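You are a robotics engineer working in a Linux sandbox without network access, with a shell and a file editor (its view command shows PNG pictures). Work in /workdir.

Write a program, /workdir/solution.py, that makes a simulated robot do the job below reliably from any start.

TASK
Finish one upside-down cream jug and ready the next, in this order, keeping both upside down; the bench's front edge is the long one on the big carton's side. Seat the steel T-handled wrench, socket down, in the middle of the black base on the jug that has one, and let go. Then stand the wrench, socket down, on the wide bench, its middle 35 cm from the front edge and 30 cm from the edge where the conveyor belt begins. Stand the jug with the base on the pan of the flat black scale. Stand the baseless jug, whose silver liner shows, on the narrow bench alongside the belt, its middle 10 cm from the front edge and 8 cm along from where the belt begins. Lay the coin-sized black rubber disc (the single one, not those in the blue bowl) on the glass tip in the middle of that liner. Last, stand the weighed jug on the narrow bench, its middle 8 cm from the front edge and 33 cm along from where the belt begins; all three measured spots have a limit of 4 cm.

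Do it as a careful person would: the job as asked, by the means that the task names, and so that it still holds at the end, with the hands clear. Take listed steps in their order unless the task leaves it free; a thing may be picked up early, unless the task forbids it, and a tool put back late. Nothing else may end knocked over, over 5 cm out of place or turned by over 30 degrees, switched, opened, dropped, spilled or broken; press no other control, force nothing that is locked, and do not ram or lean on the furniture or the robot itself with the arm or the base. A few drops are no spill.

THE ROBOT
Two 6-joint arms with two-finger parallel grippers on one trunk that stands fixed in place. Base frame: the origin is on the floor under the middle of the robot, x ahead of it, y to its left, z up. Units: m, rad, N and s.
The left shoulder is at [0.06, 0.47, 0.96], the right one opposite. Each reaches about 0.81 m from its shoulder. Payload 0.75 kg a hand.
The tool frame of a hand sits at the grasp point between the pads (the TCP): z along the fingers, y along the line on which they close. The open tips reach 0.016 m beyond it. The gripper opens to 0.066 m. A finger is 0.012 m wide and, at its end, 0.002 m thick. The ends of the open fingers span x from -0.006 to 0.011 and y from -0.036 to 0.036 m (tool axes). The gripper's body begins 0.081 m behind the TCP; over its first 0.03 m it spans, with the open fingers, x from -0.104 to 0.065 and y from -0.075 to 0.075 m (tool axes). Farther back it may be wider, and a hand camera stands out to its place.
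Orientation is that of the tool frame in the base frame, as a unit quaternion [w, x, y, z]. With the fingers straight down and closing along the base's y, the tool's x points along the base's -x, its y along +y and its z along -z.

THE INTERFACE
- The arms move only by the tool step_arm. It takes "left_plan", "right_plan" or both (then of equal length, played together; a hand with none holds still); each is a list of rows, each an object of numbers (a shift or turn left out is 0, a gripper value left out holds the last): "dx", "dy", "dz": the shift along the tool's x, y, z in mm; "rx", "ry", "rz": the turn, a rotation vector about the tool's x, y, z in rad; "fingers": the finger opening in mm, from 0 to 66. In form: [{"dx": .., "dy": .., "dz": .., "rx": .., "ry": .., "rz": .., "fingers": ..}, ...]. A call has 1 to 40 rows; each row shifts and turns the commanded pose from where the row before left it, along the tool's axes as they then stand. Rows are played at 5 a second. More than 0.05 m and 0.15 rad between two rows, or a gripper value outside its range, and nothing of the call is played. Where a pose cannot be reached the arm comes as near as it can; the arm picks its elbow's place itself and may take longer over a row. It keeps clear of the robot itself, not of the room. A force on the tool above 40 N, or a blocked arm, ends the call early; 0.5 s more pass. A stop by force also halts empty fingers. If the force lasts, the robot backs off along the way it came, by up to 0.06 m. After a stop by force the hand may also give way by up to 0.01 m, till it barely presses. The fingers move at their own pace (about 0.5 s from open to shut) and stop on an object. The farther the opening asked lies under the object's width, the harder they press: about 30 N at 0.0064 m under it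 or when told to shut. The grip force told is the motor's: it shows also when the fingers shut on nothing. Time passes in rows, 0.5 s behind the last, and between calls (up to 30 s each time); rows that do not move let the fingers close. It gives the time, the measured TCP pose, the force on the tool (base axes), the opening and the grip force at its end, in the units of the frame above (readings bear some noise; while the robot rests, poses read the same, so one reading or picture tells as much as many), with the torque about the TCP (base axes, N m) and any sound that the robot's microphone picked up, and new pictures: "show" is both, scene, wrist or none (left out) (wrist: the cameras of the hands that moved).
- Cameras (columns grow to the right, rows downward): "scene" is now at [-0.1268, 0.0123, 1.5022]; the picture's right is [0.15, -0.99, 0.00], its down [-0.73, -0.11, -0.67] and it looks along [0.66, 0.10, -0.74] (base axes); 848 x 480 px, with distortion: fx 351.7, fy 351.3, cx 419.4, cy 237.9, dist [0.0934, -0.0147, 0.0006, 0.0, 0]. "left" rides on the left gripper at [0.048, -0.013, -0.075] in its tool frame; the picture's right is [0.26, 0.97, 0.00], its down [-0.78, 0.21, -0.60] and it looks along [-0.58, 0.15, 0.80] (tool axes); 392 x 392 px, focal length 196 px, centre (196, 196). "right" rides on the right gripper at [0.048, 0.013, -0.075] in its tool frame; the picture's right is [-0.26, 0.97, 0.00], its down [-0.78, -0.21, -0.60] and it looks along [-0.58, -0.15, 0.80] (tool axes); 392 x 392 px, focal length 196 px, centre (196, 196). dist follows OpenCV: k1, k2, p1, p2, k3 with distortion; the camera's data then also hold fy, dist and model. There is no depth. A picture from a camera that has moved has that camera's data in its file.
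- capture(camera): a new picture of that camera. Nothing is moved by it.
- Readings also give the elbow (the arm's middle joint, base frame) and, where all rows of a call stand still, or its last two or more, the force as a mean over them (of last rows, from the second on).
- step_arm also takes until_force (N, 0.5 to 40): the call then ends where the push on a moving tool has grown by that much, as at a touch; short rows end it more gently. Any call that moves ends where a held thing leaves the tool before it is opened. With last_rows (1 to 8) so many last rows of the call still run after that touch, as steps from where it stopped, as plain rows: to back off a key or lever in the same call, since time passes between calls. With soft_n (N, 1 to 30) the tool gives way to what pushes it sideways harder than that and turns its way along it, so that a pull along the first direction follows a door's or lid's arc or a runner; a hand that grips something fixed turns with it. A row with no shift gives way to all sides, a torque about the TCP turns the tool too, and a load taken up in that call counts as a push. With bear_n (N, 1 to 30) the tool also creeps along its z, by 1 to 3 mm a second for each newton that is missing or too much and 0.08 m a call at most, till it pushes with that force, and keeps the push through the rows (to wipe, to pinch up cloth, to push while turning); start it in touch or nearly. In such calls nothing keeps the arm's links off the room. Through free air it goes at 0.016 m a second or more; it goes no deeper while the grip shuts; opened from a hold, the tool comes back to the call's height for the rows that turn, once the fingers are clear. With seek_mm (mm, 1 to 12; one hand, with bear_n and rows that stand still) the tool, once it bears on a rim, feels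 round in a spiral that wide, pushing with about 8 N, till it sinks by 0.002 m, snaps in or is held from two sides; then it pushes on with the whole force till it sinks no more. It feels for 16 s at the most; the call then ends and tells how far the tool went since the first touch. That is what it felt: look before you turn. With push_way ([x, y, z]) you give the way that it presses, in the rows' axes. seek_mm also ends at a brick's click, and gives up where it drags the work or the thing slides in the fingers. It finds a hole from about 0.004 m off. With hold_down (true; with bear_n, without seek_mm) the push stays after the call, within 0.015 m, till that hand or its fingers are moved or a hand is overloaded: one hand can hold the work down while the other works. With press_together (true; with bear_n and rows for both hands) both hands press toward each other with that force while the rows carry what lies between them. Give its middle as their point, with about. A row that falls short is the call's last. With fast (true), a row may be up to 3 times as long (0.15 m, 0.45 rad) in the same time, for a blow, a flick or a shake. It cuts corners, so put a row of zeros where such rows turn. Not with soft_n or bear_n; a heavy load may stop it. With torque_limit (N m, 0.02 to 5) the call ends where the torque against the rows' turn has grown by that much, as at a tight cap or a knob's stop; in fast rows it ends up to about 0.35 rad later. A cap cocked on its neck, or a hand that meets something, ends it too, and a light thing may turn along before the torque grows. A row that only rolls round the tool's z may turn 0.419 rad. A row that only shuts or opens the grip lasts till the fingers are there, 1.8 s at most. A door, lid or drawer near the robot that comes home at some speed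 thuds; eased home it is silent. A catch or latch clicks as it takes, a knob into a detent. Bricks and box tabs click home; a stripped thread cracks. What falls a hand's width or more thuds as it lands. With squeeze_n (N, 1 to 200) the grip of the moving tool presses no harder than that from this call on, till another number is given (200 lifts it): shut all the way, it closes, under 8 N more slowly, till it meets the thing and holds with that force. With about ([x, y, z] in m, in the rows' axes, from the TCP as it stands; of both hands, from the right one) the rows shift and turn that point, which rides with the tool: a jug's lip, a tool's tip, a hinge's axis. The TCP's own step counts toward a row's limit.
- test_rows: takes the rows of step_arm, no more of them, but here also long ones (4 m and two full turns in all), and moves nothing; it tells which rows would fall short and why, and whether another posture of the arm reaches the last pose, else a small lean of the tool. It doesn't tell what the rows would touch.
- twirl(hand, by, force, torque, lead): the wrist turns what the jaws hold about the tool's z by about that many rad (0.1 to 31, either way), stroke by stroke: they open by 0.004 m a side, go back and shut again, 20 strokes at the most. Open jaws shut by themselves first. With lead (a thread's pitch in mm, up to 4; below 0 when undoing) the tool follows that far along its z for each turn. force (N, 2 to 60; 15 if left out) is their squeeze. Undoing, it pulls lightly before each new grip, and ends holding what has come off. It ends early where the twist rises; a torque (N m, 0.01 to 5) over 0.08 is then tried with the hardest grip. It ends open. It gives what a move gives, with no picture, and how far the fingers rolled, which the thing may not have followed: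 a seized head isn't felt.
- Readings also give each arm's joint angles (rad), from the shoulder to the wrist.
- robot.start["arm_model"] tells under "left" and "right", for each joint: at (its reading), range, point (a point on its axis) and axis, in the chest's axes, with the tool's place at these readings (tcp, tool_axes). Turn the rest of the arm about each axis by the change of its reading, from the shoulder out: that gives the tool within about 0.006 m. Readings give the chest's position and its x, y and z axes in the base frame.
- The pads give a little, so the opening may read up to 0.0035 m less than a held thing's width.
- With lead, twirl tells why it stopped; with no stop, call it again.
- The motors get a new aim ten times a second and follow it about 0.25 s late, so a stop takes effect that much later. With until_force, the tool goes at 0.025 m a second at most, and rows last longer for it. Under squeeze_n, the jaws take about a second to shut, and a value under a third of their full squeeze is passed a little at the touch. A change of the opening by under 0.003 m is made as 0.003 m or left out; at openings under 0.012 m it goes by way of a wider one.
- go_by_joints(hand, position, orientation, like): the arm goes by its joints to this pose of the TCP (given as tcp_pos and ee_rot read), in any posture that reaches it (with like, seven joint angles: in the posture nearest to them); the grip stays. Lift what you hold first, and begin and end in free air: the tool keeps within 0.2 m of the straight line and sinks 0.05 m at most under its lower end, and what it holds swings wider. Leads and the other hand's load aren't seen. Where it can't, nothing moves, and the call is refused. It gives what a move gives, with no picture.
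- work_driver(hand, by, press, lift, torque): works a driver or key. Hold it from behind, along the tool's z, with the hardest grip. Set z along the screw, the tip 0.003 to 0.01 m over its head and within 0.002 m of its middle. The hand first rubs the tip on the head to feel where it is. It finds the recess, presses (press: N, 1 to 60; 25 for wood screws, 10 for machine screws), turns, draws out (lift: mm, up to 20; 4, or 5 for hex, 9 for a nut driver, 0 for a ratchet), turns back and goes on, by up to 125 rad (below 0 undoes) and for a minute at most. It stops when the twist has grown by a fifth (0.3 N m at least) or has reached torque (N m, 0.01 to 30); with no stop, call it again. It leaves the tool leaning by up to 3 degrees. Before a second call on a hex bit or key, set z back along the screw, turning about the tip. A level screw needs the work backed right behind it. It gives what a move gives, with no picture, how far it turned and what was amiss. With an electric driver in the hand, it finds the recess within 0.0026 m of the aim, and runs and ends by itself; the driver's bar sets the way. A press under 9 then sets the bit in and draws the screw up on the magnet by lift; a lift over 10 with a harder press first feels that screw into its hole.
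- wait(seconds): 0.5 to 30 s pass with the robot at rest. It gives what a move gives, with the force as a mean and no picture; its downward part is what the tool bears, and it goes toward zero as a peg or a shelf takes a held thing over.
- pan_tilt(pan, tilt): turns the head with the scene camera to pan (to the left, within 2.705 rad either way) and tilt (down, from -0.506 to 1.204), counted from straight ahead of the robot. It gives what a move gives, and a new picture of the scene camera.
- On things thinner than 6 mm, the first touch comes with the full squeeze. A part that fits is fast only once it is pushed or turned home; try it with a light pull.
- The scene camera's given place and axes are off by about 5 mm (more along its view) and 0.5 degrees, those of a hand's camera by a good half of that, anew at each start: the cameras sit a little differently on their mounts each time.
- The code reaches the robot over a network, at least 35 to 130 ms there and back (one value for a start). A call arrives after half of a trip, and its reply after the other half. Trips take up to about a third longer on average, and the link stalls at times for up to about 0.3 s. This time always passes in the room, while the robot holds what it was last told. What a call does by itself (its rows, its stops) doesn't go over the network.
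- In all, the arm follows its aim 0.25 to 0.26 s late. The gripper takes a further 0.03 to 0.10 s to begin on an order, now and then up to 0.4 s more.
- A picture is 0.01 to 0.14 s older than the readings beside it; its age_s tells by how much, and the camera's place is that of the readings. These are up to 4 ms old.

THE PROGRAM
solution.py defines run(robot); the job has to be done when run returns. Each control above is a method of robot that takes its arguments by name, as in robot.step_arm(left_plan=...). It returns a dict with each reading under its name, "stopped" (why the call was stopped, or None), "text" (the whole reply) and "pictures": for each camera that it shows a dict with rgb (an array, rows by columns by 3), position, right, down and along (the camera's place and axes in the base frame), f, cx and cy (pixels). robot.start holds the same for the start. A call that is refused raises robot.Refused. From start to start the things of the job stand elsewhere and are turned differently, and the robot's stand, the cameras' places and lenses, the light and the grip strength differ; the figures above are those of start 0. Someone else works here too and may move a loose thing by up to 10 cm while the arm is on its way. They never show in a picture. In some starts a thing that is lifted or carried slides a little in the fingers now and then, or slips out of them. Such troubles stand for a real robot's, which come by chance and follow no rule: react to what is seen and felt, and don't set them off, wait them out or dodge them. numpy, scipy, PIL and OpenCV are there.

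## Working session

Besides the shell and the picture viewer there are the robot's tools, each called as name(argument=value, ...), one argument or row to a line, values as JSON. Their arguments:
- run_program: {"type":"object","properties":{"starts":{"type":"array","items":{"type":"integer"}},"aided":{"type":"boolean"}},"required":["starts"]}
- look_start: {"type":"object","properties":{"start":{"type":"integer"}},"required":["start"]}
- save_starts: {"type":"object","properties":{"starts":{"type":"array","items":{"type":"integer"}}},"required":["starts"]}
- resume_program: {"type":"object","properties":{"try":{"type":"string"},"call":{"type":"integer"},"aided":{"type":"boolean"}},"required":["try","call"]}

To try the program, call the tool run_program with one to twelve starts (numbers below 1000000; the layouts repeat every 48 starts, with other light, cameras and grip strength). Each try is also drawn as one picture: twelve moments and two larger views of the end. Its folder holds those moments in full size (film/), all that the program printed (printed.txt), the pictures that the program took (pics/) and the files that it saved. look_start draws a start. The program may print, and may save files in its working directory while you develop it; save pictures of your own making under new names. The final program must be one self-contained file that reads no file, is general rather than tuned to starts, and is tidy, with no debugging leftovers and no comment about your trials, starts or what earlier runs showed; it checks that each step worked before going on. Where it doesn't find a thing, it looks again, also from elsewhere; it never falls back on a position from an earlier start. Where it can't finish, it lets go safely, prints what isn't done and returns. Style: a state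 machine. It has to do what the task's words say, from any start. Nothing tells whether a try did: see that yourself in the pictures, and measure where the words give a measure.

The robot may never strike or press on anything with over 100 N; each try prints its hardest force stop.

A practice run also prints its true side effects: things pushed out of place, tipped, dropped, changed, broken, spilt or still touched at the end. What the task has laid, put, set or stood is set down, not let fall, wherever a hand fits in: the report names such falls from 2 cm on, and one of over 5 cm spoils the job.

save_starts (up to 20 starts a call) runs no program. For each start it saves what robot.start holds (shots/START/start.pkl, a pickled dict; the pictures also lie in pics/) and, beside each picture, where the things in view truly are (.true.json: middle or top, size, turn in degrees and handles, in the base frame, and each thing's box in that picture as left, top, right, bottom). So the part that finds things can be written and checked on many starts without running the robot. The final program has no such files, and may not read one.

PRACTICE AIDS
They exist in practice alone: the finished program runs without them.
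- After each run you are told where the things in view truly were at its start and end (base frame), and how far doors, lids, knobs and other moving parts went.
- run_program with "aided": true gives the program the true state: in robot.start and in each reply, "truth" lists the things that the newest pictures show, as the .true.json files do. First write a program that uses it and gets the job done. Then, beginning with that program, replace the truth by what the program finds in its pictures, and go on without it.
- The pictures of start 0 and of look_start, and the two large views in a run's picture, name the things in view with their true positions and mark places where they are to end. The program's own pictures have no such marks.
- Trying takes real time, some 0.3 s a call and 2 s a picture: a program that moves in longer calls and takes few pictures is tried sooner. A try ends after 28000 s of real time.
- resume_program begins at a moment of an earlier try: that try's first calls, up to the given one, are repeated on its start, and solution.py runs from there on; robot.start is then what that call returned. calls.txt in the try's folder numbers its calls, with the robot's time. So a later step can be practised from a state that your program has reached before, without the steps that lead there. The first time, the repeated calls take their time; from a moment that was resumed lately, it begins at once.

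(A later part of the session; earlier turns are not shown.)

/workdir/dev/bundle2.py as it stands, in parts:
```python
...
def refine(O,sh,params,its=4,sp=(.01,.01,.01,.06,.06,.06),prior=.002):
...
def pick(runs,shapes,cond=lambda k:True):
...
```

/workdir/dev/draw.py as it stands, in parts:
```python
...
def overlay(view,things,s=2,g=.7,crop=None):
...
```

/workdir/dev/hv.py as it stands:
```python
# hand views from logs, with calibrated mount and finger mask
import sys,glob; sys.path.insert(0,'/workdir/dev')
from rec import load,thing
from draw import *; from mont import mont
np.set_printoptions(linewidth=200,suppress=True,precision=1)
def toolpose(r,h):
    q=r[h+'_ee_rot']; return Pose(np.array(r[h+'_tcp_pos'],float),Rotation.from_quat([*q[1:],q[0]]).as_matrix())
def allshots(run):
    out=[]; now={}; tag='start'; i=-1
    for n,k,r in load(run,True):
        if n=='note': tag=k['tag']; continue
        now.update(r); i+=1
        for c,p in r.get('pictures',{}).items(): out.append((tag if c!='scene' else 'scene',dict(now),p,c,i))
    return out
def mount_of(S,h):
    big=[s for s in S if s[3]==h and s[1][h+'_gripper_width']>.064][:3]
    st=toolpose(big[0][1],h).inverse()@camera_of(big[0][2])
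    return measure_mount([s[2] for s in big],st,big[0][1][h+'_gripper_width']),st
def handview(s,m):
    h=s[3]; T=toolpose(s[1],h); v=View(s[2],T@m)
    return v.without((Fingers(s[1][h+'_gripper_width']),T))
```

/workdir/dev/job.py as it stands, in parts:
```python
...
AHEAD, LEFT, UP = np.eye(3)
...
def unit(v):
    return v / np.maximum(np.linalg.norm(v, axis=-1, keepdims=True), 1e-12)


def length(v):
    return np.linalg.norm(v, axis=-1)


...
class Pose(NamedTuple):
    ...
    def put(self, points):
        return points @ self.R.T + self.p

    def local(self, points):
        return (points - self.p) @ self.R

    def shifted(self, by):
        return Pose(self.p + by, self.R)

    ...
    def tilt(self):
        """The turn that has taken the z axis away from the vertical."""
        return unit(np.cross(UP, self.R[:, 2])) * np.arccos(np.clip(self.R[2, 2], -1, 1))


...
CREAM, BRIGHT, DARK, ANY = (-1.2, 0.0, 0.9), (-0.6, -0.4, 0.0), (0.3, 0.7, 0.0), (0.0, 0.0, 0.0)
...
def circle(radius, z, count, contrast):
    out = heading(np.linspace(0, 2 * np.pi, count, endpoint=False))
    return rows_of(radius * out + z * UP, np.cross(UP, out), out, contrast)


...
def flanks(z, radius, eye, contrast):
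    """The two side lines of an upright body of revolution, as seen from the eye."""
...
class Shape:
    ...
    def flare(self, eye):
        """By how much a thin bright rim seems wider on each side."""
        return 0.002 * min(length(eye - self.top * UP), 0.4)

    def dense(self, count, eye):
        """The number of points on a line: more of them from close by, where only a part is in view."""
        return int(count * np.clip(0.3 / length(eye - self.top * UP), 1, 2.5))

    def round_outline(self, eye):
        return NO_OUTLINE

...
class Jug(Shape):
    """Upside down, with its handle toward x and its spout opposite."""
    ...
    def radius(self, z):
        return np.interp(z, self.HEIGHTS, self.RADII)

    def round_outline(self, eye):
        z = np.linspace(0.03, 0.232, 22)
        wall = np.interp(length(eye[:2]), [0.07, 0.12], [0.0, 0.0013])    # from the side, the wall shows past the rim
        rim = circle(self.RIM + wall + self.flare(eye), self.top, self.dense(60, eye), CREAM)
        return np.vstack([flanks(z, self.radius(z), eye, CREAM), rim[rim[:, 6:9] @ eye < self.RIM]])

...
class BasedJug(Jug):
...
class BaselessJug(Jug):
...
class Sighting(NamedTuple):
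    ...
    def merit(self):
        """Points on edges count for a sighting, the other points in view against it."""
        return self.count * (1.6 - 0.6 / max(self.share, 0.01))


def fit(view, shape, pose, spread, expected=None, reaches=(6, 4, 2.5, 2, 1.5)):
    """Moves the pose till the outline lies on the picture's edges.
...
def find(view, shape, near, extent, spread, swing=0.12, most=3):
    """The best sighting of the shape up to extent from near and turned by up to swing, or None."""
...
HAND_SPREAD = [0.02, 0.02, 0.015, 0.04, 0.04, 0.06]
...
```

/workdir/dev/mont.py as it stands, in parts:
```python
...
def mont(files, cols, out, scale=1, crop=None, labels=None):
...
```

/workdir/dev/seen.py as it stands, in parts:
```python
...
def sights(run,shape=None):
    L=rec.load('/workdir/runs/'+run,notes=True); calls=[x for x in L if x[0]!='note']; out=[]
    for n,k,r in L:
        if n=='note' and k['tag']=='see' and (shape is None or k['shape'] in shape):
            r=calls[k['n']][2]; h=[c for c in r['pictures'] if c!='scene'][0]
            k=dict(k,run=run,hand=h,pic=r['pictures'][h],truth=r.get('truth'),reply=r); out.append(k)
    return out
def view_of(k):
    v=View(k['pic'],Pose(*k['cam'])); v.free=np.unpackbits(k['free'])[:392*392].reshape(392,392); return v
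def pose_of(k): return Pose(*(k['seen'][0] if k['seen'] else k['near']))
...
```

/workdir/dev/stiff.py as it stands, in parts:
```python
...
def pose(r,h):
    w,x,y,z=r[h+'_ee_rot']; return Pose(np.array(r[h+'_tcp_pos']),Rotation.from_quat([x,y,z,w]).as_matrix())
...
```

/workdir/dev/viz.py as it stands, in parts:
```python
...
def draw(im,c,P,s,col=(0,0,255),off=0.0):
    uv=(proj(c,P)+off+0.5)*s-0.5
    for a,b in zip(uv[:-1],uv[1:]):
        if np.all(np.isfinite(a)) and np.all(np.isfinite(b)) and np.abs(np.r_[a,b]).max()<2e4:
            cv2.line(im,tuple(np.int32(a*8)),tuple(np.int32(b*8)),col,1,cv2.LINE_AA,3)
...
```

```bash
cd /workdir && cat dev/t_bl.py dev/bundle2.py dev/seen.py; cat solution.py; ls runs | tail -30
```

```text
from pairs import *
ims=[]
for run,ns in (('019_start4',(184,186,198)),('019_start1',(175,177,187))):
    S=sights(run,['BaselessJug'])
    for n in ns:
        k=[k for k in S if k['n']==n][-1]; v=view_of(k); P=pose_of(k); best=None
        for dz in (0,-.002,-.004):
            sight=unit(P.put(.242*UP)-v.pose.p)
            f=fit(v,BaselessJug(),P.shifted(-dz*sight),[.006,.006,.006,.015,.015,.01]); 
            if not best or f.merit()>best.merit(): best=f
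        print(run,n,'%.2f'%best.share,best.pose.put(.242*UP)*1000,np.degrees(best.pose.tilt()))
        ims.append(draw.overlay(v,[(BaselessJug(),best.pose)],2,1.3)[:600])
mont(ims,3,'/workdir/view/a.png',scale=.83)
from seen import *
def refine(O,sh,params,its=4,sp=(.01,.01,.01,.06,.06,.06),prior=.002):
    get=lambda: np.array([np.ravel(getattr(c,a))[i] for c,a,i in params],float)
    def put(x):
        for (c,a,i),v in zip(params,x):
            old=np.array(getattr(c,a),float); f=old.ravel().copy(); f[i]=v; setattr(c,a,f.reshape(old.shape) if old.ndim else float(v))
    x0=get(); x=x0.copy(); sp=np.array(sp)
    for it in range(its):
        H=np.eye(len(x))/prior**2; g=(x0-x)/prior**2; shs=[]
        for o in O:
            v=o['v']; f=fit(v,sh,o['P'],sp,reaches=(4,3,2) if it<2 else (2,1.5)); o['P']=P=f.pose; o['f']=f; shs.append(f.share); eye=P.local(v.pose.p)
            R0=sh.outline(eye); px,n=v.lay(R0,P); off,tr=v.edges(px,n,R0[:,9:],4 if it<2 else 2.5); w=tr/(1+(off/(2 if it<2 else .7))**2); A=[]
            for k in range(len(x)):
                e=x.copy(); e[k]+=1e-7; put(e); R1=sh.outline(eye); A.append(((v.project(P.put(R1[:,:3]))-px)*n).sum(1)*1e7 if len(R1)==len(R0) else np.zeros(len(R0)))
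            put(x); A=np.array(A).T; pts=P.put(R0[:,:3]); pull=np.stack([((v.project(pts+1e-5*e)-px)*n).sum(1)*1e5 for e in np.eye(3)],1)
            B=np.hstack([pull,np.cross(pts-P.put(sh.top*UP),pull)]); BB=B.T@(B*w[:,None])+np.diag(1/sp**2); AB=A.T@(B*w[:,None]); K=AB@np.linalg.inv(BB)
            H+=A.T@(A*w[:,None])-K@AB.T; g+=A.T@(w*off)-K@(B.T@(w*off))
        x=x+np.linalg.solve(H,g); put(x); print(it,len(shs),'share %.3f'%np.mean(shs),[f'{a}={v*1000:.2f}' for (c,a,i),v in zip(params,x)] if it in(0,its-1) else '')
def pick(runs,shapes,cond=lambda k:True):
    O=[]
    for r in runs:
        last=None
        for k in sights(r,shapes):
            if not k['seen'] or not cond(k): continue
            rel=Pose(*k['cam']).inverse()@pose_of(k)
            if last is not None and length(rel.p-last.p)<.004: continue
            last=rel; k['v']=view_of(k); k['P']=pose_of(k); O.append(k)
    return O
import sys,glob; sys.path.insert(0,'/workdir/dev')
from job import *; import rec, draw; from mont import mont
np.set_printoptions(linewidth=200,suppress=True,precision=1)
def sights(run,shape=None):
    L=rec.load('/workdir/runs/'+run,notes=True); calls=[x for x in L if x[0]!='note']; out=[]
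    for n,k,r in L:
        if n=='note' and k['tag']=='see' and (shape is None or k['shape'] in shape):
            r=calls[k['n']][2]; h=[c for c in r['pictures'] if c!='scene'][0]
            k=dict(k,run=run,hand=h,pic=r['pictures'][h],truth=r.get('truth'),reply=r); out.append(k)
    return out
def view_of(k):
    v=View(k['pic'],Pose(*k['cam'])); v.free=np.unpackbits(k['free'])[:392*392].reshape(392,392); return v
def pose_of(k): return Pose(*(k['seen'][0] if k['seen'] else k['near']))
def crop(v,things,point,half,k=4,g=.7):
    im=draw.overlay(v,things,k,g); c=((v.project(point)+.5)*k).astype(int); h=half*k
    return np.pad(im,((h,h),(h,h),(0,0)))[max(c[1],0):max(c[1],0)+2*h,max(c[0],0):max(c[0],0)+2*h].copy()
import sys; sys.path.insert(0,'/workdir/dev')
import numpy as np, rec, job, pickle
from job import *
np.set_printoptions(suppress=True,precision=1,linewidth=200)
def run(robot):
    R=rec.Rec(robot); J=Job(R); rec.restore(J,job); a=J.arms['right']; pose=J.things['disc'].shifted(a.offset); out=[]
    def tr():
        d=rec.thing(R.truth,'rubber tip guard'); return np.array(d['centre'])*1000,d['tilt']
    yaw=bearing(a.tool().R[:,2])-pose.yaw(); W=bearing(a.tool().R[:,2]); F=np.array([heading(W),heading(W+np.pi/2),UP])
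    for force,x,lean in ((5,0,.3),(5,.003,.3),(5,.006,.3),(5,-.003,.3),(3,.003,.3),(7,.003,.3),(2,.003,.3),(5,.002,.1),(5,.003,.45),(5,.002,.2)):
        hold=pinch(.001*UP+x*heading(yaw),yaw,lean)
        try:
            a.move(backed(pose@hold,.025),speed=.05,fingers=.042)
            pose=J.measure(a,'disc',pose,.008); a.move((pose@hold).shifted(.005*UP),speed=.03)
            a.send([a.aim.shifted(-.007*UP)]); F0=a.read('wrist_force')
            q=a.joints(); a.send([a.forward(q-a.friction(q)[0])])
            v0=a.look(); pose=J.measure(a,'disc',pose,.008,v0); t0=a.tool(); d0=tr(); n0=R.n
            got=F@(t0.put(np.array([.004,0,.016]))-pose.p)*1000
            w=a.grip(0,force); gf=a.read('grip_force'); a.picture(); t1=a.tool(); d1=tr()
            a.move(a.tool().shifted(.02*UP),speed=.03); v1=a.look(); t2=a.tool(); d2=tr()
            print(force,x,lean,'tips',got,'F',F0,'w %.1f'%(w*1000),gf,'grip: hand',F@(t1.p-t0.p)*1000,'disc',F@(d1[0]-d0[0]),d1[1],'lift rel',F@(d2[0]-d0[0]-(t2.p-t0.p)*1000),d2[1],'n',n0,R.n)
            out.append((n0,R.n,tuple(t0.inverse()@pose),w,tuple(a.mount),a.skew,d2[0]-d0[0]-(t2.p-t0.p)*1000,d2[1]))
            a.move(t1.shifted(.001*UP),speed=.03)
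        except Trouble as t: print(force,x,lean,t)
        a.grip(.042)
    pickle.dump(out,open('out.pkl','wb'))
009_start4
010_start4
011_start4
012_start0
012_start1
012_start10
012_start11
012_start12
012_start2
012_start3
012_start5
012_start6
012_start7
012_start8
012_start9
013_start4
014_start4
015_start4
016_start4
017_start1
017_start4
018_start1
019_start0
019_start1
019_start2
019_start4
020_start2
021_start4
022_start4
023_start4
```

```bash
cd /workdir && cat > dev/t_bl2.py <<'EOF'
from bundle2 import *
import job
O=pick(['019_start4','019_start1','019_start0','019_start2'],['BaselessJug'])
sh=BaselessJug()
for o in O:
    best=None; v=o['v']; P=o['P']; sight=unit(P.put(.242*UP)-v.pose.p)
    for dz in (0,-.002,-.004,.002):
        f=fit(v,sh,P.shifted(-dz*sight),[.006,.006,.006,.03,.03,.01])
        if not best or f.merit()>best.merit(): best=f
    o['P']=best.pose; eye=best.pose.local(v.pose.p)
    print(o['run'],o['n'],o['state'],'eye r %.0f z %.0f'%(length(eye[:2])*1000,(eye[2]-.242)*1000),'%.2f/%d'%(best.share,best.count))
refine(O,sh,[(BaselessJug,'LINER',0),(BaselessJug,'LINER',1),(BaselessJug,'LINER',2),(Jug,'BORE',0)],its=6,prior=.004)
print([round(o['f'].share,2) for o in O])
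EOF
time ./py dev/t_bl2.py
```

```text
019_start4 137 stand_baseless eye r 123 z 231 0.86/101
019_start4 139 stand_baseless eye r 101 z 97 0.87/97
019_start4 145 stand_baseless eye r 92 z 44 0.85/23
019_start4 148 stand_baseless eye r 93 z 45 0.83/20
019_start4 182 lay_disc eye r 120 z 217 0.77/84
019_start4 184 lay_disc eye r 69 z 108 0.65/104
019_start4 186 lay_disc eye r 67 z 75 0.55/75
019_start4 194 lay_disc eye r 68 z 63 0.56/58
019_start4 198 lay_disc eye r 86 z 121 0.70/117
019_start4 200 lay_disc eye r 57 z 147 0.75/130
019_start1 126 stand_baseless eye r 79 z 244 0.95/110
019_start1 128 stand_baseless eye r 89 z 121 0.78/75
019_start1 134 stand_baseless eye r 90 z 65 0.65/15
019_start1 137 stand_baseless eye r 90 z 62 0.75/15
019_start1 139 stand_baseless eye r 91 z 62 0.68/15
019_start1 173 lay_disc eye r 109 z 217 0.82/94
019_start1 175 lay_disc eye r 71 z 110 0.70/118
019_start1 177 lay_disc eye r 73 z 80 0.48/75
019_start1 183 lay_disc eye r 71 z 66 0.55/72
019_start1 187 lay_disc eye r 90 z 124 0.81/143
019_start1 189 lay_disc eye r 93 z 168 0.78/122
0 21 share 0.723 ['LINER=64.34', 'LINER=64.19', 'LINER=46.53', 'BORE=74.21']
1 21 share 0.754 
2 21 share 0.760 
3 21 share 0.762 
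4 21 share 0.765 
5 21 share 0.761 ['LINER=63.25', 'LINER=63.19', 'LINER=44.55', 'BORE=74.17']
[np.float64(0.81), np.float64(0.82), np.float64(0.85), np.float64(0.81), np.float64(0.77), np.float64(0.76), np.float64(0.6), np.float64(0.8), np.float64(0.78), np.float64(0.85), np.float64(0.93), np.float64(0.83), np.float64(0.64), np.float64(0.78), np.float64(0.63), np.float64(0.82), np.float64(0.73), np.float64(0.66), np.float64(0.5), np.float64(0.81), np.float64(0.81)]
real	0m5.740s
user	0m5.750s
sys	0m0.184s
```

```bash
cd /workdir && cat >> dev/t_bl2.py <<'EOF'
ims=[]
for o in O:
    if (o['run'][-1],o['n']) in (('4',184),('4',186),('1',177),('1',183)):
        ims.append(draw.overlay(o['v'],[(sh,o['P'])],2,1.0)[:640])
mont(ims,2,'/workdir/view/a.png',scale=1)
EOF
./py dev/t_bl2.py >/dev/null
```

```text
(no output)
```

View /workdir/view/a.png

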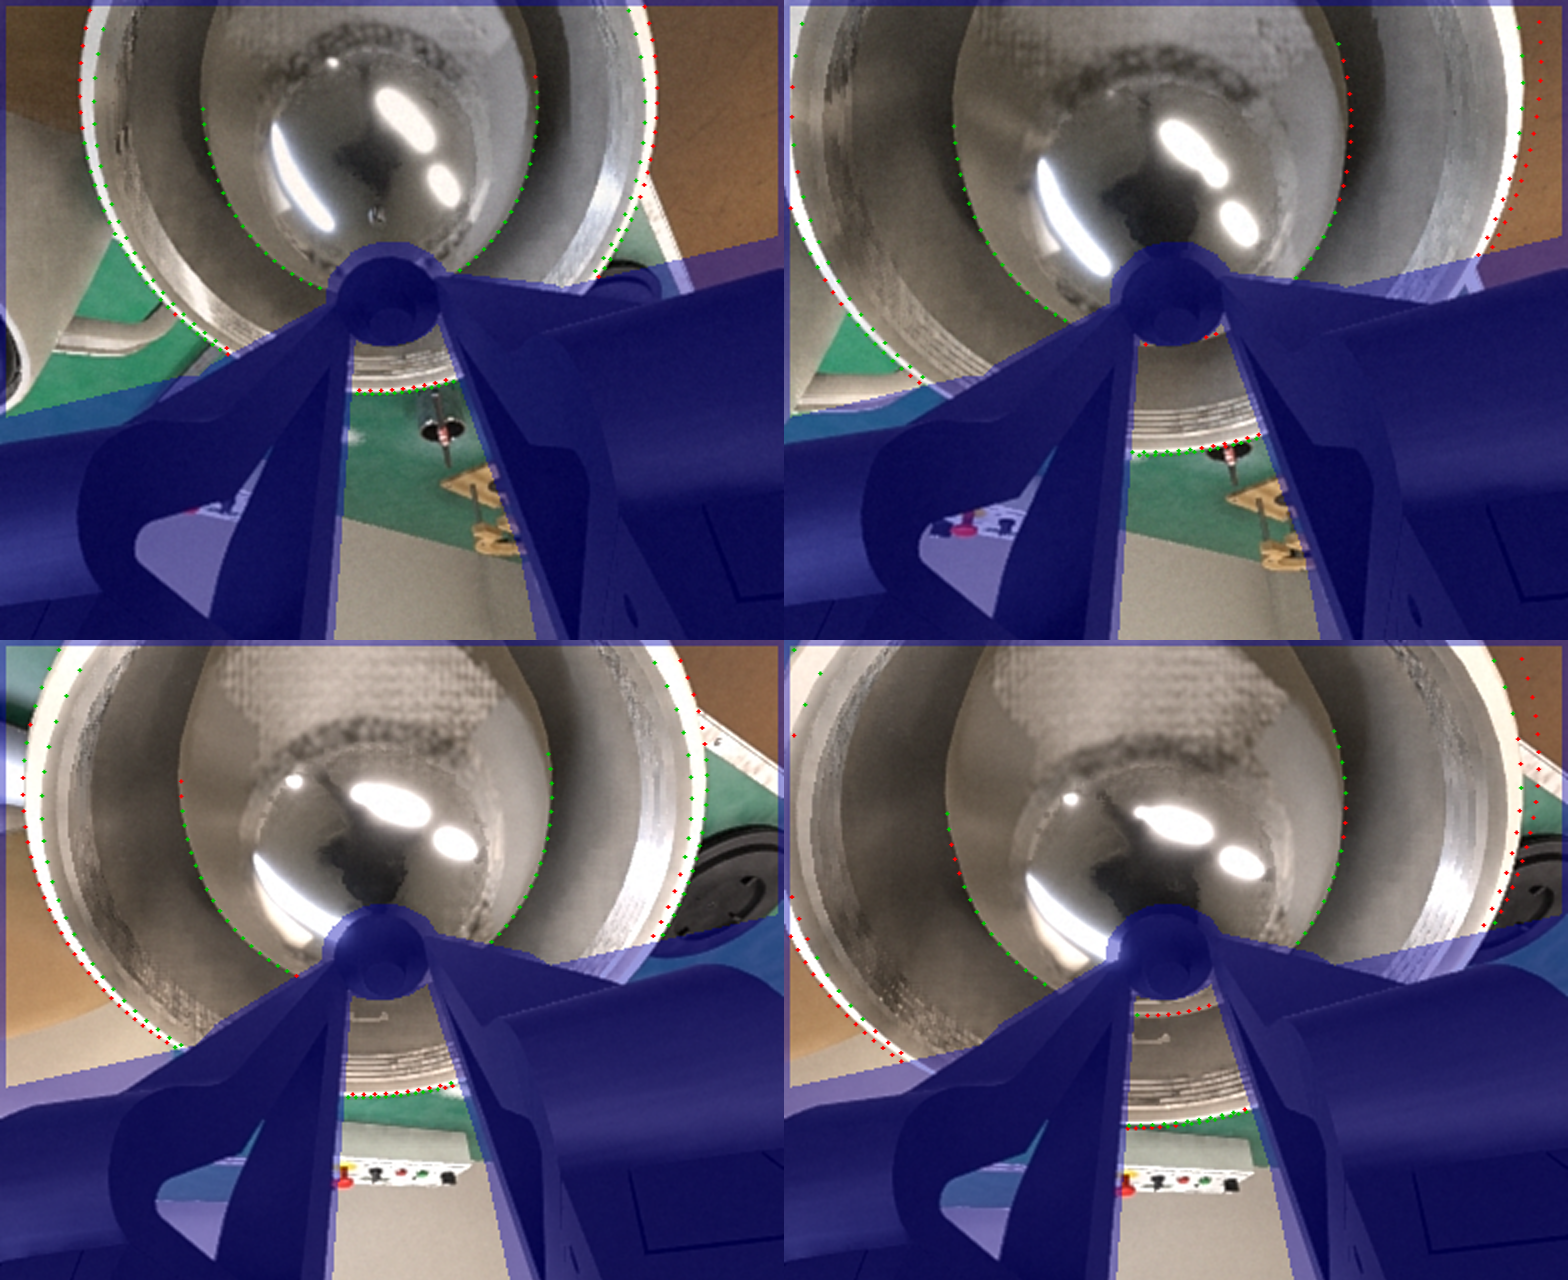

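```bash
cd /workdir && cat > dev/t_bl3.py <<'EOF'
from bundle2 import *
import job
O=[k for r in ['019_start4','019_start1'] for k in sights(r,['BaselessJug']) if k['state']=='lay_disc']
BaselessJug.LINER=np.array([.0633,.0633,.0445]); Jug.BORE=.0741
sh=BaselessJug(); last=None; ims=[]
for o in O:
    v=view_of(o); P=pose_of(o)
    if last is None or last[0]!=o['run']: 
        f=fit(v,sh,P,HAND_SPREAD)
    else:
        P=last[1]
        f=find(v,sh,P,(.006,.006,.006),[.006,.006,.004,.015,.015,.01],0,2) or fit(v,sh,P,[.006,.006,.004,.015,.015,.01])
    g=fit(v,sh,P,[.006,.006,.004,.015,.015,.01],reaches=(10,7,4,2.5,2,1.5))
    last=(o['run'],max(f,g,key=Sighting.merit).pose); eye=f.pose.local(v.pose.p)
    print(o['run'],o['n'],'eye r %.0f z %.0f'%(length(eye[:2])*1000,(eye[2]-.242)*1000),*['| %.2f/%d %s %s'%(f.share,f.count,f.pose.put(.223*UP)*1000,np.degrees(f.pose.tilt()[:2])) for f in (f,g)])
    if (o['run'][-1],o['n']) in (('4',184),('4',186),('1',177),('1',183)):
        ims.append(draw.overlay(v,[(sh,last[1])],2,1.0)[:500])
mont(ims,2,'/workdir/view/a.png',scale=1)
EOF
time ./py dev/t_bl3.py
```

```text
019_start4 182 eye r 119 z 217 | 0.78/83 [409.  -29.7 947.3] [-1.2 -0.7] | 0.77/82 [409.  -29.7 947.4] [-1.1 -0.6]
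019_start4 184 eye r 68 z 107 | 0.62/95 [406.7 -27.5 948.5] [-0.3 -1. ] | 0.66/101 [407.9 -27.6 947.5] [ 0.2 -0.6]
019_start4 186 eye r 66 z 76 | 0.60/76 [407.  -27.7 947.6] [-0.1 -1.1] | 0.61/77 [406.9 -27.7 947.6] [-0.1 -1.1]
019_start4 188 eye r 65 z 75 | 0.59/77 [406.8 -27.9 947.4] [ 0.  -1.4] | 0.56/73 [406.8 -28.  947.4] [ 0.1 -1.4]
019_start4 194 eye r 69 z 64 | 0.84/82 [409.1 -26.9 946.6] [ 0.2 -0.6] | 0.85/82 [409.2 -27.1 946.6] [ 0.3 -0.5]
019_start4 198 eye r 86 z 121 | 0.77/126 [408.7 -27.6 947.3] [ 0.8 -0.2] | 0.76/125 [408.7 -27.6 947.3] [ 0.8 -0.2]
019_start4 200 eye r 55 z 145 | 0.68/116 [406.9 -26.6 949.1] [-0.2 -0.6] | 0.68/115 [407.1 -26.6 948.7] [-0.2 -0.7]
019_start1 173 eye r 107 z 219 | 0.81/91 [380.1   4.6 944.9] [-0.3 -0.1] | 0.78/87 [380.6   4.7 944.9] [-0.2  0.6]
019_start1 175 eye r 71 z 110 | 0.76/124 [382.5   3.1 944.8] [ 0.1 -0.7] | 0.77/126 [382.4   3.1 944.7] [ 0.1 -0.8]
019_start1 177 eye r 73 z 80 | 0.68/105 [382.2   3.3 944.5] [ 0.2 -1. ] | 0.68/105 [382.2   3.3 944.5] [ 0.2 -0.9]
019_start1 183 eye r 73 z 67 | 0.72/93 [382.4   3.2 944.3] [ 0.2 -1.1] | 0.73/94 [382.4   3.2 944.3] [ 0.2 -1.1]
019_start1 187 eye r 90 z 125 | 0.83/145 [382.3   3.9 944.6] [ 0.1 -0.9] | 0.84/146 [382.3   3.9 944.6] [ 0.1 -0.9]
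019_start1 189 eye r 89 z 170 | 0.82/122 [382.4   4.1 946.1] [ 0.7 -1. ] | 0.82/123 [382.4   4.1 946.1] [ 0.6 -1. ]
real	0m2.105s
user	0m2.234s
sys	0m0.088s
```

View /workdir/view/a.png

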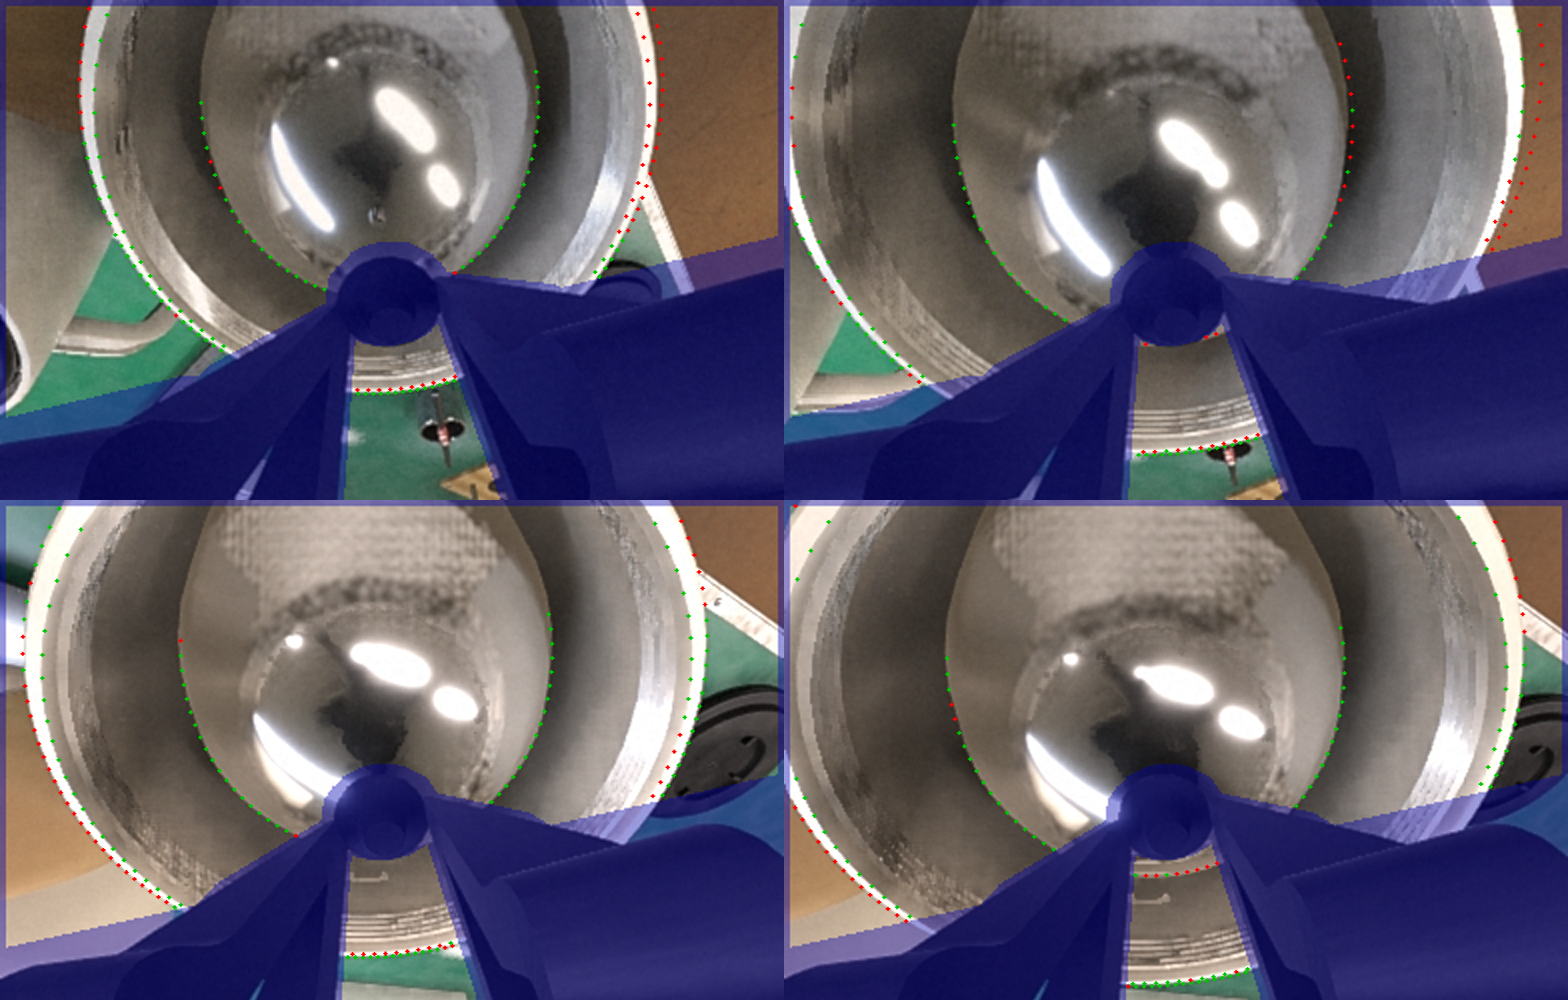

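```bash
cd /workdir && cat > dev/t_bl4.py <<'EOF'
from bundle2 import *
import job
BaselessJug.LINER=np.array([.0633,.0633,.0445]); Jug.BORE=.0741
runs=['019_start4','019_start1','019_start0','019_start2']
def variant(rimc,borec):
    def ro(self,eye):
        z = np.linspace(0.03, 0.232, 22)
        wall = np.interp(length(eye[:2]), [0.07, 0.12], [0.0, 0.0013])
        rim = circle(self.RIM + wall + self.flare(eye), self.top, self.dense(60, eye), rimc)
        return np.vstack([flanks(z, self.radius(z), eye, CREAM), rim[rim[:, 6:9] @ eye < self.RIM]])
    Jug.round_outline=ro
    def bo(self,eye):
        return np.vstack([Jug.round_outline(self,eye), circle(self.BORE - self.flare(eye), self.top, self.dense(40, eye), borec)])
    BaselessJug.round_outline=bo
for name,sh in (('BaselessJug',BaselessJug()),('BasedJug',BasedJug())):
  O=pick(runs,[name])
  for rimc,borec in ((CREAM,ANY),(BRIGHT,ANY),(BRIGHT,DARK),((-1,0,0),DARK),((-1.1,0,.3),DARK)):
    if name=='BasedJug' and borec==ANY and rimc!=CREAM: continue
    variant(rimc,borec); out=[]
    for o in O:
        v=o['v']; P=o['P']
        f=find(v,sh,P,(.005,.005,.005),[.006,.006,.004,.02,.02,.01],0,2) or fit(v,sh,P,[.006,.006,.004,.02,.02,.01])
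        out.append(f.share)
    print(name,rimc,borec,'%.3f'%np.mean(out),(np.array(out)*100).astype(int)[:24])
EOF
time ./py dev/t_bl4.py
```

```text
BaselessJug (-1.2, 0.0, 0.9) (0.0, 0.0, 0.0) 0.730 [81 87 80 44 77 76 70 78 64 67 92 83 61 47 57 80 75 67 73 83 80]
BaselessJug (-0.6, -0.4, 0.0) (0.0, 0.0, 0.0) 0.795 [83 82 73 53 75 90 86 73 87 96 92 82 61 47 57 76 93 85 81 96 90]
BaselessJug (-0.6, -0.4, 0.0) (0.3, 0.7, 0.0) 0.825 [82 81 76 79 75 90 84 75 90 96 94 82 61 65 72 77 92 87 80 93 89]
BaselessJug (-1, 0, 0) (0.3, 0.7, 0.0) 0.827 [82 83 76 79 76 90 85 74 87 96 95 83 61 65 72 80 91 87 80 95 88]
BaselessJug (-1.1, 0, 0.3) (0.3, 0.7, 0.0) 0.825 [83 84 80 83 75 89 84 73 87 96 94 84 61 65 72 76 90 83 80 95 86]
BasedJug (-1.2, 0.0, 0.9) (0.0, 0.0, 0.0) 0.832 [85 90 92 85 94 91 91 89 92 89 92 85 84 84 91 79 62 64 70 81 80 77 82 84]
BasedJug (-0.6, -0.4, 0.0) (0.3, 0.7, 0.0) 0.871 [94 93 94 86 94 91 92 94 93 94 92 89 88 93 93 84 69 66 80 92 89 89 89 89]
BasedJug (-1, 0, 0) (0.3, 0.7, 0.0) 0.871 [94 92 94 86 93 91 92 94 93 93 95 89 89 94 94 84 69 64 80 92 89 89 89 90]
BasedJug (-1.1, 0, 0.3) (0.3, 0.7, 0.0) 0.866 [91 92 94 86 93 91 92 94 93 93 95 89 88 92 93 83 68 64 78 92 88 87 90 89]
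real	0m13.361s
user	0m13.258s
sys	0m0.396s
```

```bash
cd /workdir && ls -t dev | head -50; ls shots | wc -l; cat dev/rec.py dev/replay.py dev/state.py dev/lg.py
```

```text
t_bl4.py
t_bl3.py
t_bl2.py
t_bl.py
job.py
t_held.py
t_disc6.py
__pycache__
t_disc5.py
state.pkl
t_disc4.py
t_disc3.py
t_disc2.py
t_disc.py
pairs.py
bundle2.py
stiff.py
rec.py
state.py
seen.py
stub.py
replay.py
exp_disc.py
lg.py
t_hold.py
draw.py
ov.py
t_bench.py
t_rect.py
t_yaw.py
t_scene.py
hv.py
bundle.py
t_mask.py
t_over.py
fric2.py
fric.py
fing3.pkl
fing3.py
data.py
gshape.py
show.py
ex.py
arm.py
kp.py
base.py
fing2.py
fing.py
fr.py
rect.py
30
import pickle, cv2, numpy as np, time, copy
def pack(r):
    r=dict(r); r.pop('text',None) if len(r.get('text',''))>3000 else None
    P={}
    for k,c in r.get('pictures',{}).items():
        c=dict(c); c['rgb']=cv2.imencode('.png',c['rgb'],[cv2.IMWRITE_PNG_COMPRESSION,1])[1]; P[k]=c
    r['pictures']=P
    return r
def unpack(r):
    for c in r.get('pictures',{}).values():
        if c['rgb'].ndim<3: c['rgb']=cv2.imdecode(c['rgb'],cv2.IMREAD_COLOR)
    return r
class Rec:
    def __init__(s,robot):
        s.robot=robot; s.start=robot.start; s.Refused=robot.Refused; s.f=open('log.pkl','wb'); s.n=0
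        s.last=robot.start; s.truth=robot.start.get('truth')
        pickle.dump(('start',{},pack(robot.start)),s.f)
    def __getattr__(s,name):
        def call(**kw):
            try: r=getattr(s.robot,name)(**kw)
            except s.Refused as e:
                s.note('refused',n=s.n,name=name,kw=kw,why=str(e)); print(f'  #{s.n} REFUSED {name} {e}'); raise
            s.n+=1; s.last=r
            if 'truth' in r: s.truth=r['truth']
            pickle.dump((name,kw,pack(r)),s.f); s.f.flush()
            return r
        return call
    def note(s,tag,**kw):
        pickle.dump(('note',dict(tag=tag,**kw),{}),s.f); s.f.flush()
def load(path,notes=False):
    import os
    if os.path.isdir(path): path+='/log.pkl'
    out=[]
    with open(path,'rb') as f:
        while True:
            try: n,k,r=pickle.load(f)
            except EOFError: break
            if n=='note' and not notes: continue
            out.append((n,k,unpack(r)))
    return out
def thing(truth,name,near=None):
    T=[t for t in truth if t['name']==name]
    if near is not None: T.sort(key=lambda t:np.linalg.norm(np.array(t.get('centre',t.get('top')))[:len(near)]-near))
    return T[0] if T else None
def restore(J,m):
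    S=pickle.load(open('/workdir/dev/state.pkl','rb'))
    def back(x): return getattr(m,x[0])(*[back(v) for v in x[1]]) if isinstance(x,tuple) and isinstance(x[0],str) else x
    for h,d in S['arms'].items():
        for n,v in d.items(): setattr(J.arms[h],n,back(v))
    J.things={n:back(p) for n,p in S['things'].items()}; J.bench=back(S['bench'])
import sys,glob,os,importlib.util; sys.path.insert(0,'/workdir/dev')
import rec, numpy as np
np.set_printoptions(linewidth=200,suppress=True,precision=3)
class End(BaseException): pass
class Fake:
    class Refused(Exception): pass
    def __init__(s,L,stop): s.L=L; s.n=0; s.start=L[0][2]; s.stop=stop
    def __getattr__(s,name):
        def call(**kw):
            if s.n>=min(s.stop,len(s.L)-1): raise End
            if name=='go_by_joints' and (s.L[s.n+1][0]!=name or np.abs(np.subtract(kw['position'],s.L[s.n+1][1]['position'])).max()>1e-6): raise s.Refused('replayed')
            s.n+=1; assert s.L[s.n][0]==name,(s.n,name,s.L[s.n][0]); return s.L[s.n][2]
        return call
def path(run): return run if run.startswith('runs') else sorted(glob.glob('/workdir/runs/'+run+('' if 'start' in run else '*')))[0]
def module(run,own=True):
    f=path(run)+'/job.py' if own else '/workdir/dev/job.py'
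    sp=importlib.util.spec_from_file_location('jobm',f); m=importlib.util.module_from_spec(sp); sp.loader.exec_module(m); return m
def replay(run,stop,m=None,hook=None):
    m=m or module(run); L=rec.load(path(run)); F=Fake(L,stop); J=m.Job(F)
    if hook: hook(m,J,F)
    try: J.run()
    except End: pass
    return m,J,F
import sys,pickle,io,contextlib
from replay import *
run,stop=sys.argv[1],int(sys.argv[2]); S={}
def plain(x):
    if hasattr(x,'_fields'): return (type(x).__name__,[plain(v) for v in x])
    return x
def hook(m,J,F):
    f=m.Arm.send
    def send(a,*p,**k):
        if F.n==stop and not S:
            S.update(arms={h:{n:plain(getattr(b,n)) for n in ('aim','sag','skew','mount','offset','load')} for h,b in J.arms.items()},things={n:plain(p) for n,p in J.things.items()},bench=plain(J.bench)); raise End
        return f(a,*p,**k)
    m.Arm.send=send
with contextlib.redirect_stdout(io.StringIO()): replay(run,stop+5,hook=hook)
pickle.dump(S,open('/workdir/dev/state.pkl','wb')); print(S['arms']['left']['sag'],S['arms']['right']['sag'])
import sys,glob,re
run=sorted(glob.glob('/workdir/runs/'+sys.argv[1]+('' if 'start' in sys.argv[1] else '*')))[0]
a,b=(int(x) for x in (sys.argv[2:4] or (0,9999))); pat=sys.argv[4] if len(sys.argv)>4 else ' S | cpu nothing'
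n=0
for l in open(run+'/out.txt'):
    m=re.match(r'\s*#(\d+)(?:-(\d+))?',l)
    if m: n=int(m.group(2) or m.group(1))
    if a<=n<=b and not re.search(pat,l):
        l=re.sub(r' cpu .*| \(right hand\)| \(left hand\)|; the commanded pose.*','',l.rstrip()); l=re.sub(r'(\d)\.(?=[ \]])',r'\1',l); l=re.sub(r'\[ +','[',re.sub(r'(?<=\S) +',' ',l)).replace(' ]',']').replace(' t0 z0.72;',';')
        print(l[:210])
```

```bash
cd /workdir && cat dev/t_scene.py; cat dev/t_held.py; cat dev/t_disc6.py | head -40
```

```text
from hv import *; import time
from data import shots,truth0,RUNS
SH=dict(based=BasedJug(),baseless=BaselessJug(),stack=Stack(),wrench=Wrench(),disc=Disc())
ims=[]
for r in RUNS:
    v=View([s for s in shots(r) if s[0]=='scene'][1][2]); T=truth0(r); got=[]; line=r[-7:]; b=T['bench']; T['stack']=b+[.159,-.5,0,0]
    for n,sh in SH.items():
        t=time.time()
        s=find(v.without(*got),sh,upright([b[0]+.2,b[1]-.1,.72]),(.2,.52,0),[.02,.02,.015,.005,.005,.2],False,most=5)
        if not s: line+=f' | {n} none'; continue
        got.append((sh,s.pose)); line+=f' | {n[:5]} {np.round((s.pose.p-T[n][:3])[:2]*1000).astype(int)} {np.degrees(wrap(s.pose.yaw()-T[n][3],sh.symmetry or 1e-9)):.0f} {s.share:.2f} {s.count} {time.time()-t:.1f}s'
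    print(line); c=v.project(T['based'][:3]+[.05,-.05,.12]); ims.append(overlay(v,got,2.1,crop=(c[0]-185,c[1]-85,c[0]+185,c[1]+85)))
mont(ims[:6],2,'view/a.png')
from pairs import *
import time
ims=[]
for run in sys.argv[1:]:
    S=[k for k in sights(run,['Wrench']) if k['how']=='held']
    for k in S[:1]+S[2:3]:
        v=view_of(k); r=k['reply']; h=k['hand']; w_,x,y,z=r[h+'_ee_rot']; T=Pose(np.array(r[h+'_tcp_pos']),Rotation.from_quat([x,y,z,w_]).as_matrix())
        near=Pose(*k['near']); t=time.time(); f=find_held(v,Wrench(),T,near); t=time.time()-t
        rng=np.random.default_rng(0); best=f
        for i in range(60):
            P=near.turned(rng.normal(size=3)*[.08,.08,.02],T.p).shifted(rng.normal(size=3)*.004)
            g=fit(v,Wrench(),P,[.01,.01,.01,.1,.1,.05],reaches=(8,6,4,2.5,2,1.5))
            if g.merit()>best.merit(): best=g
        a=rec.thing(k['truth'],NAMES['Wrench'])
        for g in(f,best): print(run,k['n'],'%.2f/%d'%(g.share,g.count),'rod shift in tool',(T.local(g.pose.put(.066*UP))-T.local(near.put(.066*UP)))*1000,'turn',np.degrees(T.R.T@turn_of(g.pose.R@near.R.T)),'true tilt',a['tilt'],'%.1fs'%t)
        ims+=[draw.overlay(v,[(Wrench(),g.pose)],2)[:560] for g in(f,best)]
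mont(ims,4,'/workdir/view/a.png',scale=.62)
from seen import *
import pickle
L=rec.load('runs/023_start4'); out=pickle.load(open('runs/023_start4/out.pkl','rb')); ims=[]; E=[]
for n0,n1,rel,w,mount,skew,true,tilt in out:
    if w<.02: continue
    r=L[n1][2]; w_,x,y,z=r['right_ee_rot']; T=Pose(np.array(r['right_tcp_pos']),Rotation.from_quat([x,y,z,w_]).as_matrix()@skew)
    v=View(r['pictures']['right'],T@Pose(*mount)).without((Fingers(w),T)); P=T@Pose(*rel)
    W=bearing(T.R[:,2]); F=np.array([heading(W),heading(W+np.pi/2),UP])
    P0=upright(P.p,W); P=P0.shifted(-T.local(P0.p)[1]*T.R[:,1]); sh=Disc((w+.0012)/.029); e=[]
    for sp in ([.001,.001,.001,.04,.04,.001],[.004,.004,.004,.1,.1,.001]):
        f=fit(v,sh,P.shifted(.0012*UP),sp); e+=[*(F@((f.pose.p-P0.p)*1000-true))]
        print('%.2f/%d'%(f.share,f.count),'est',F@(f.pose.p-P0.p)*1000,'tilt',np.degrees(F@f.pose.tilt())[:2],end=' | ')
    E.append(e+[*(F@((P.p+.0012*UP-P0.p)*1000-true))])
    print('true',F@true,tilt); ims.append(crop(v,[(sh,f.pose)],P.p,38,5,.5))
print(np.mean(E,0),np.std(E,0))
mont(ims,5,'/workdir/view/a.png')
```

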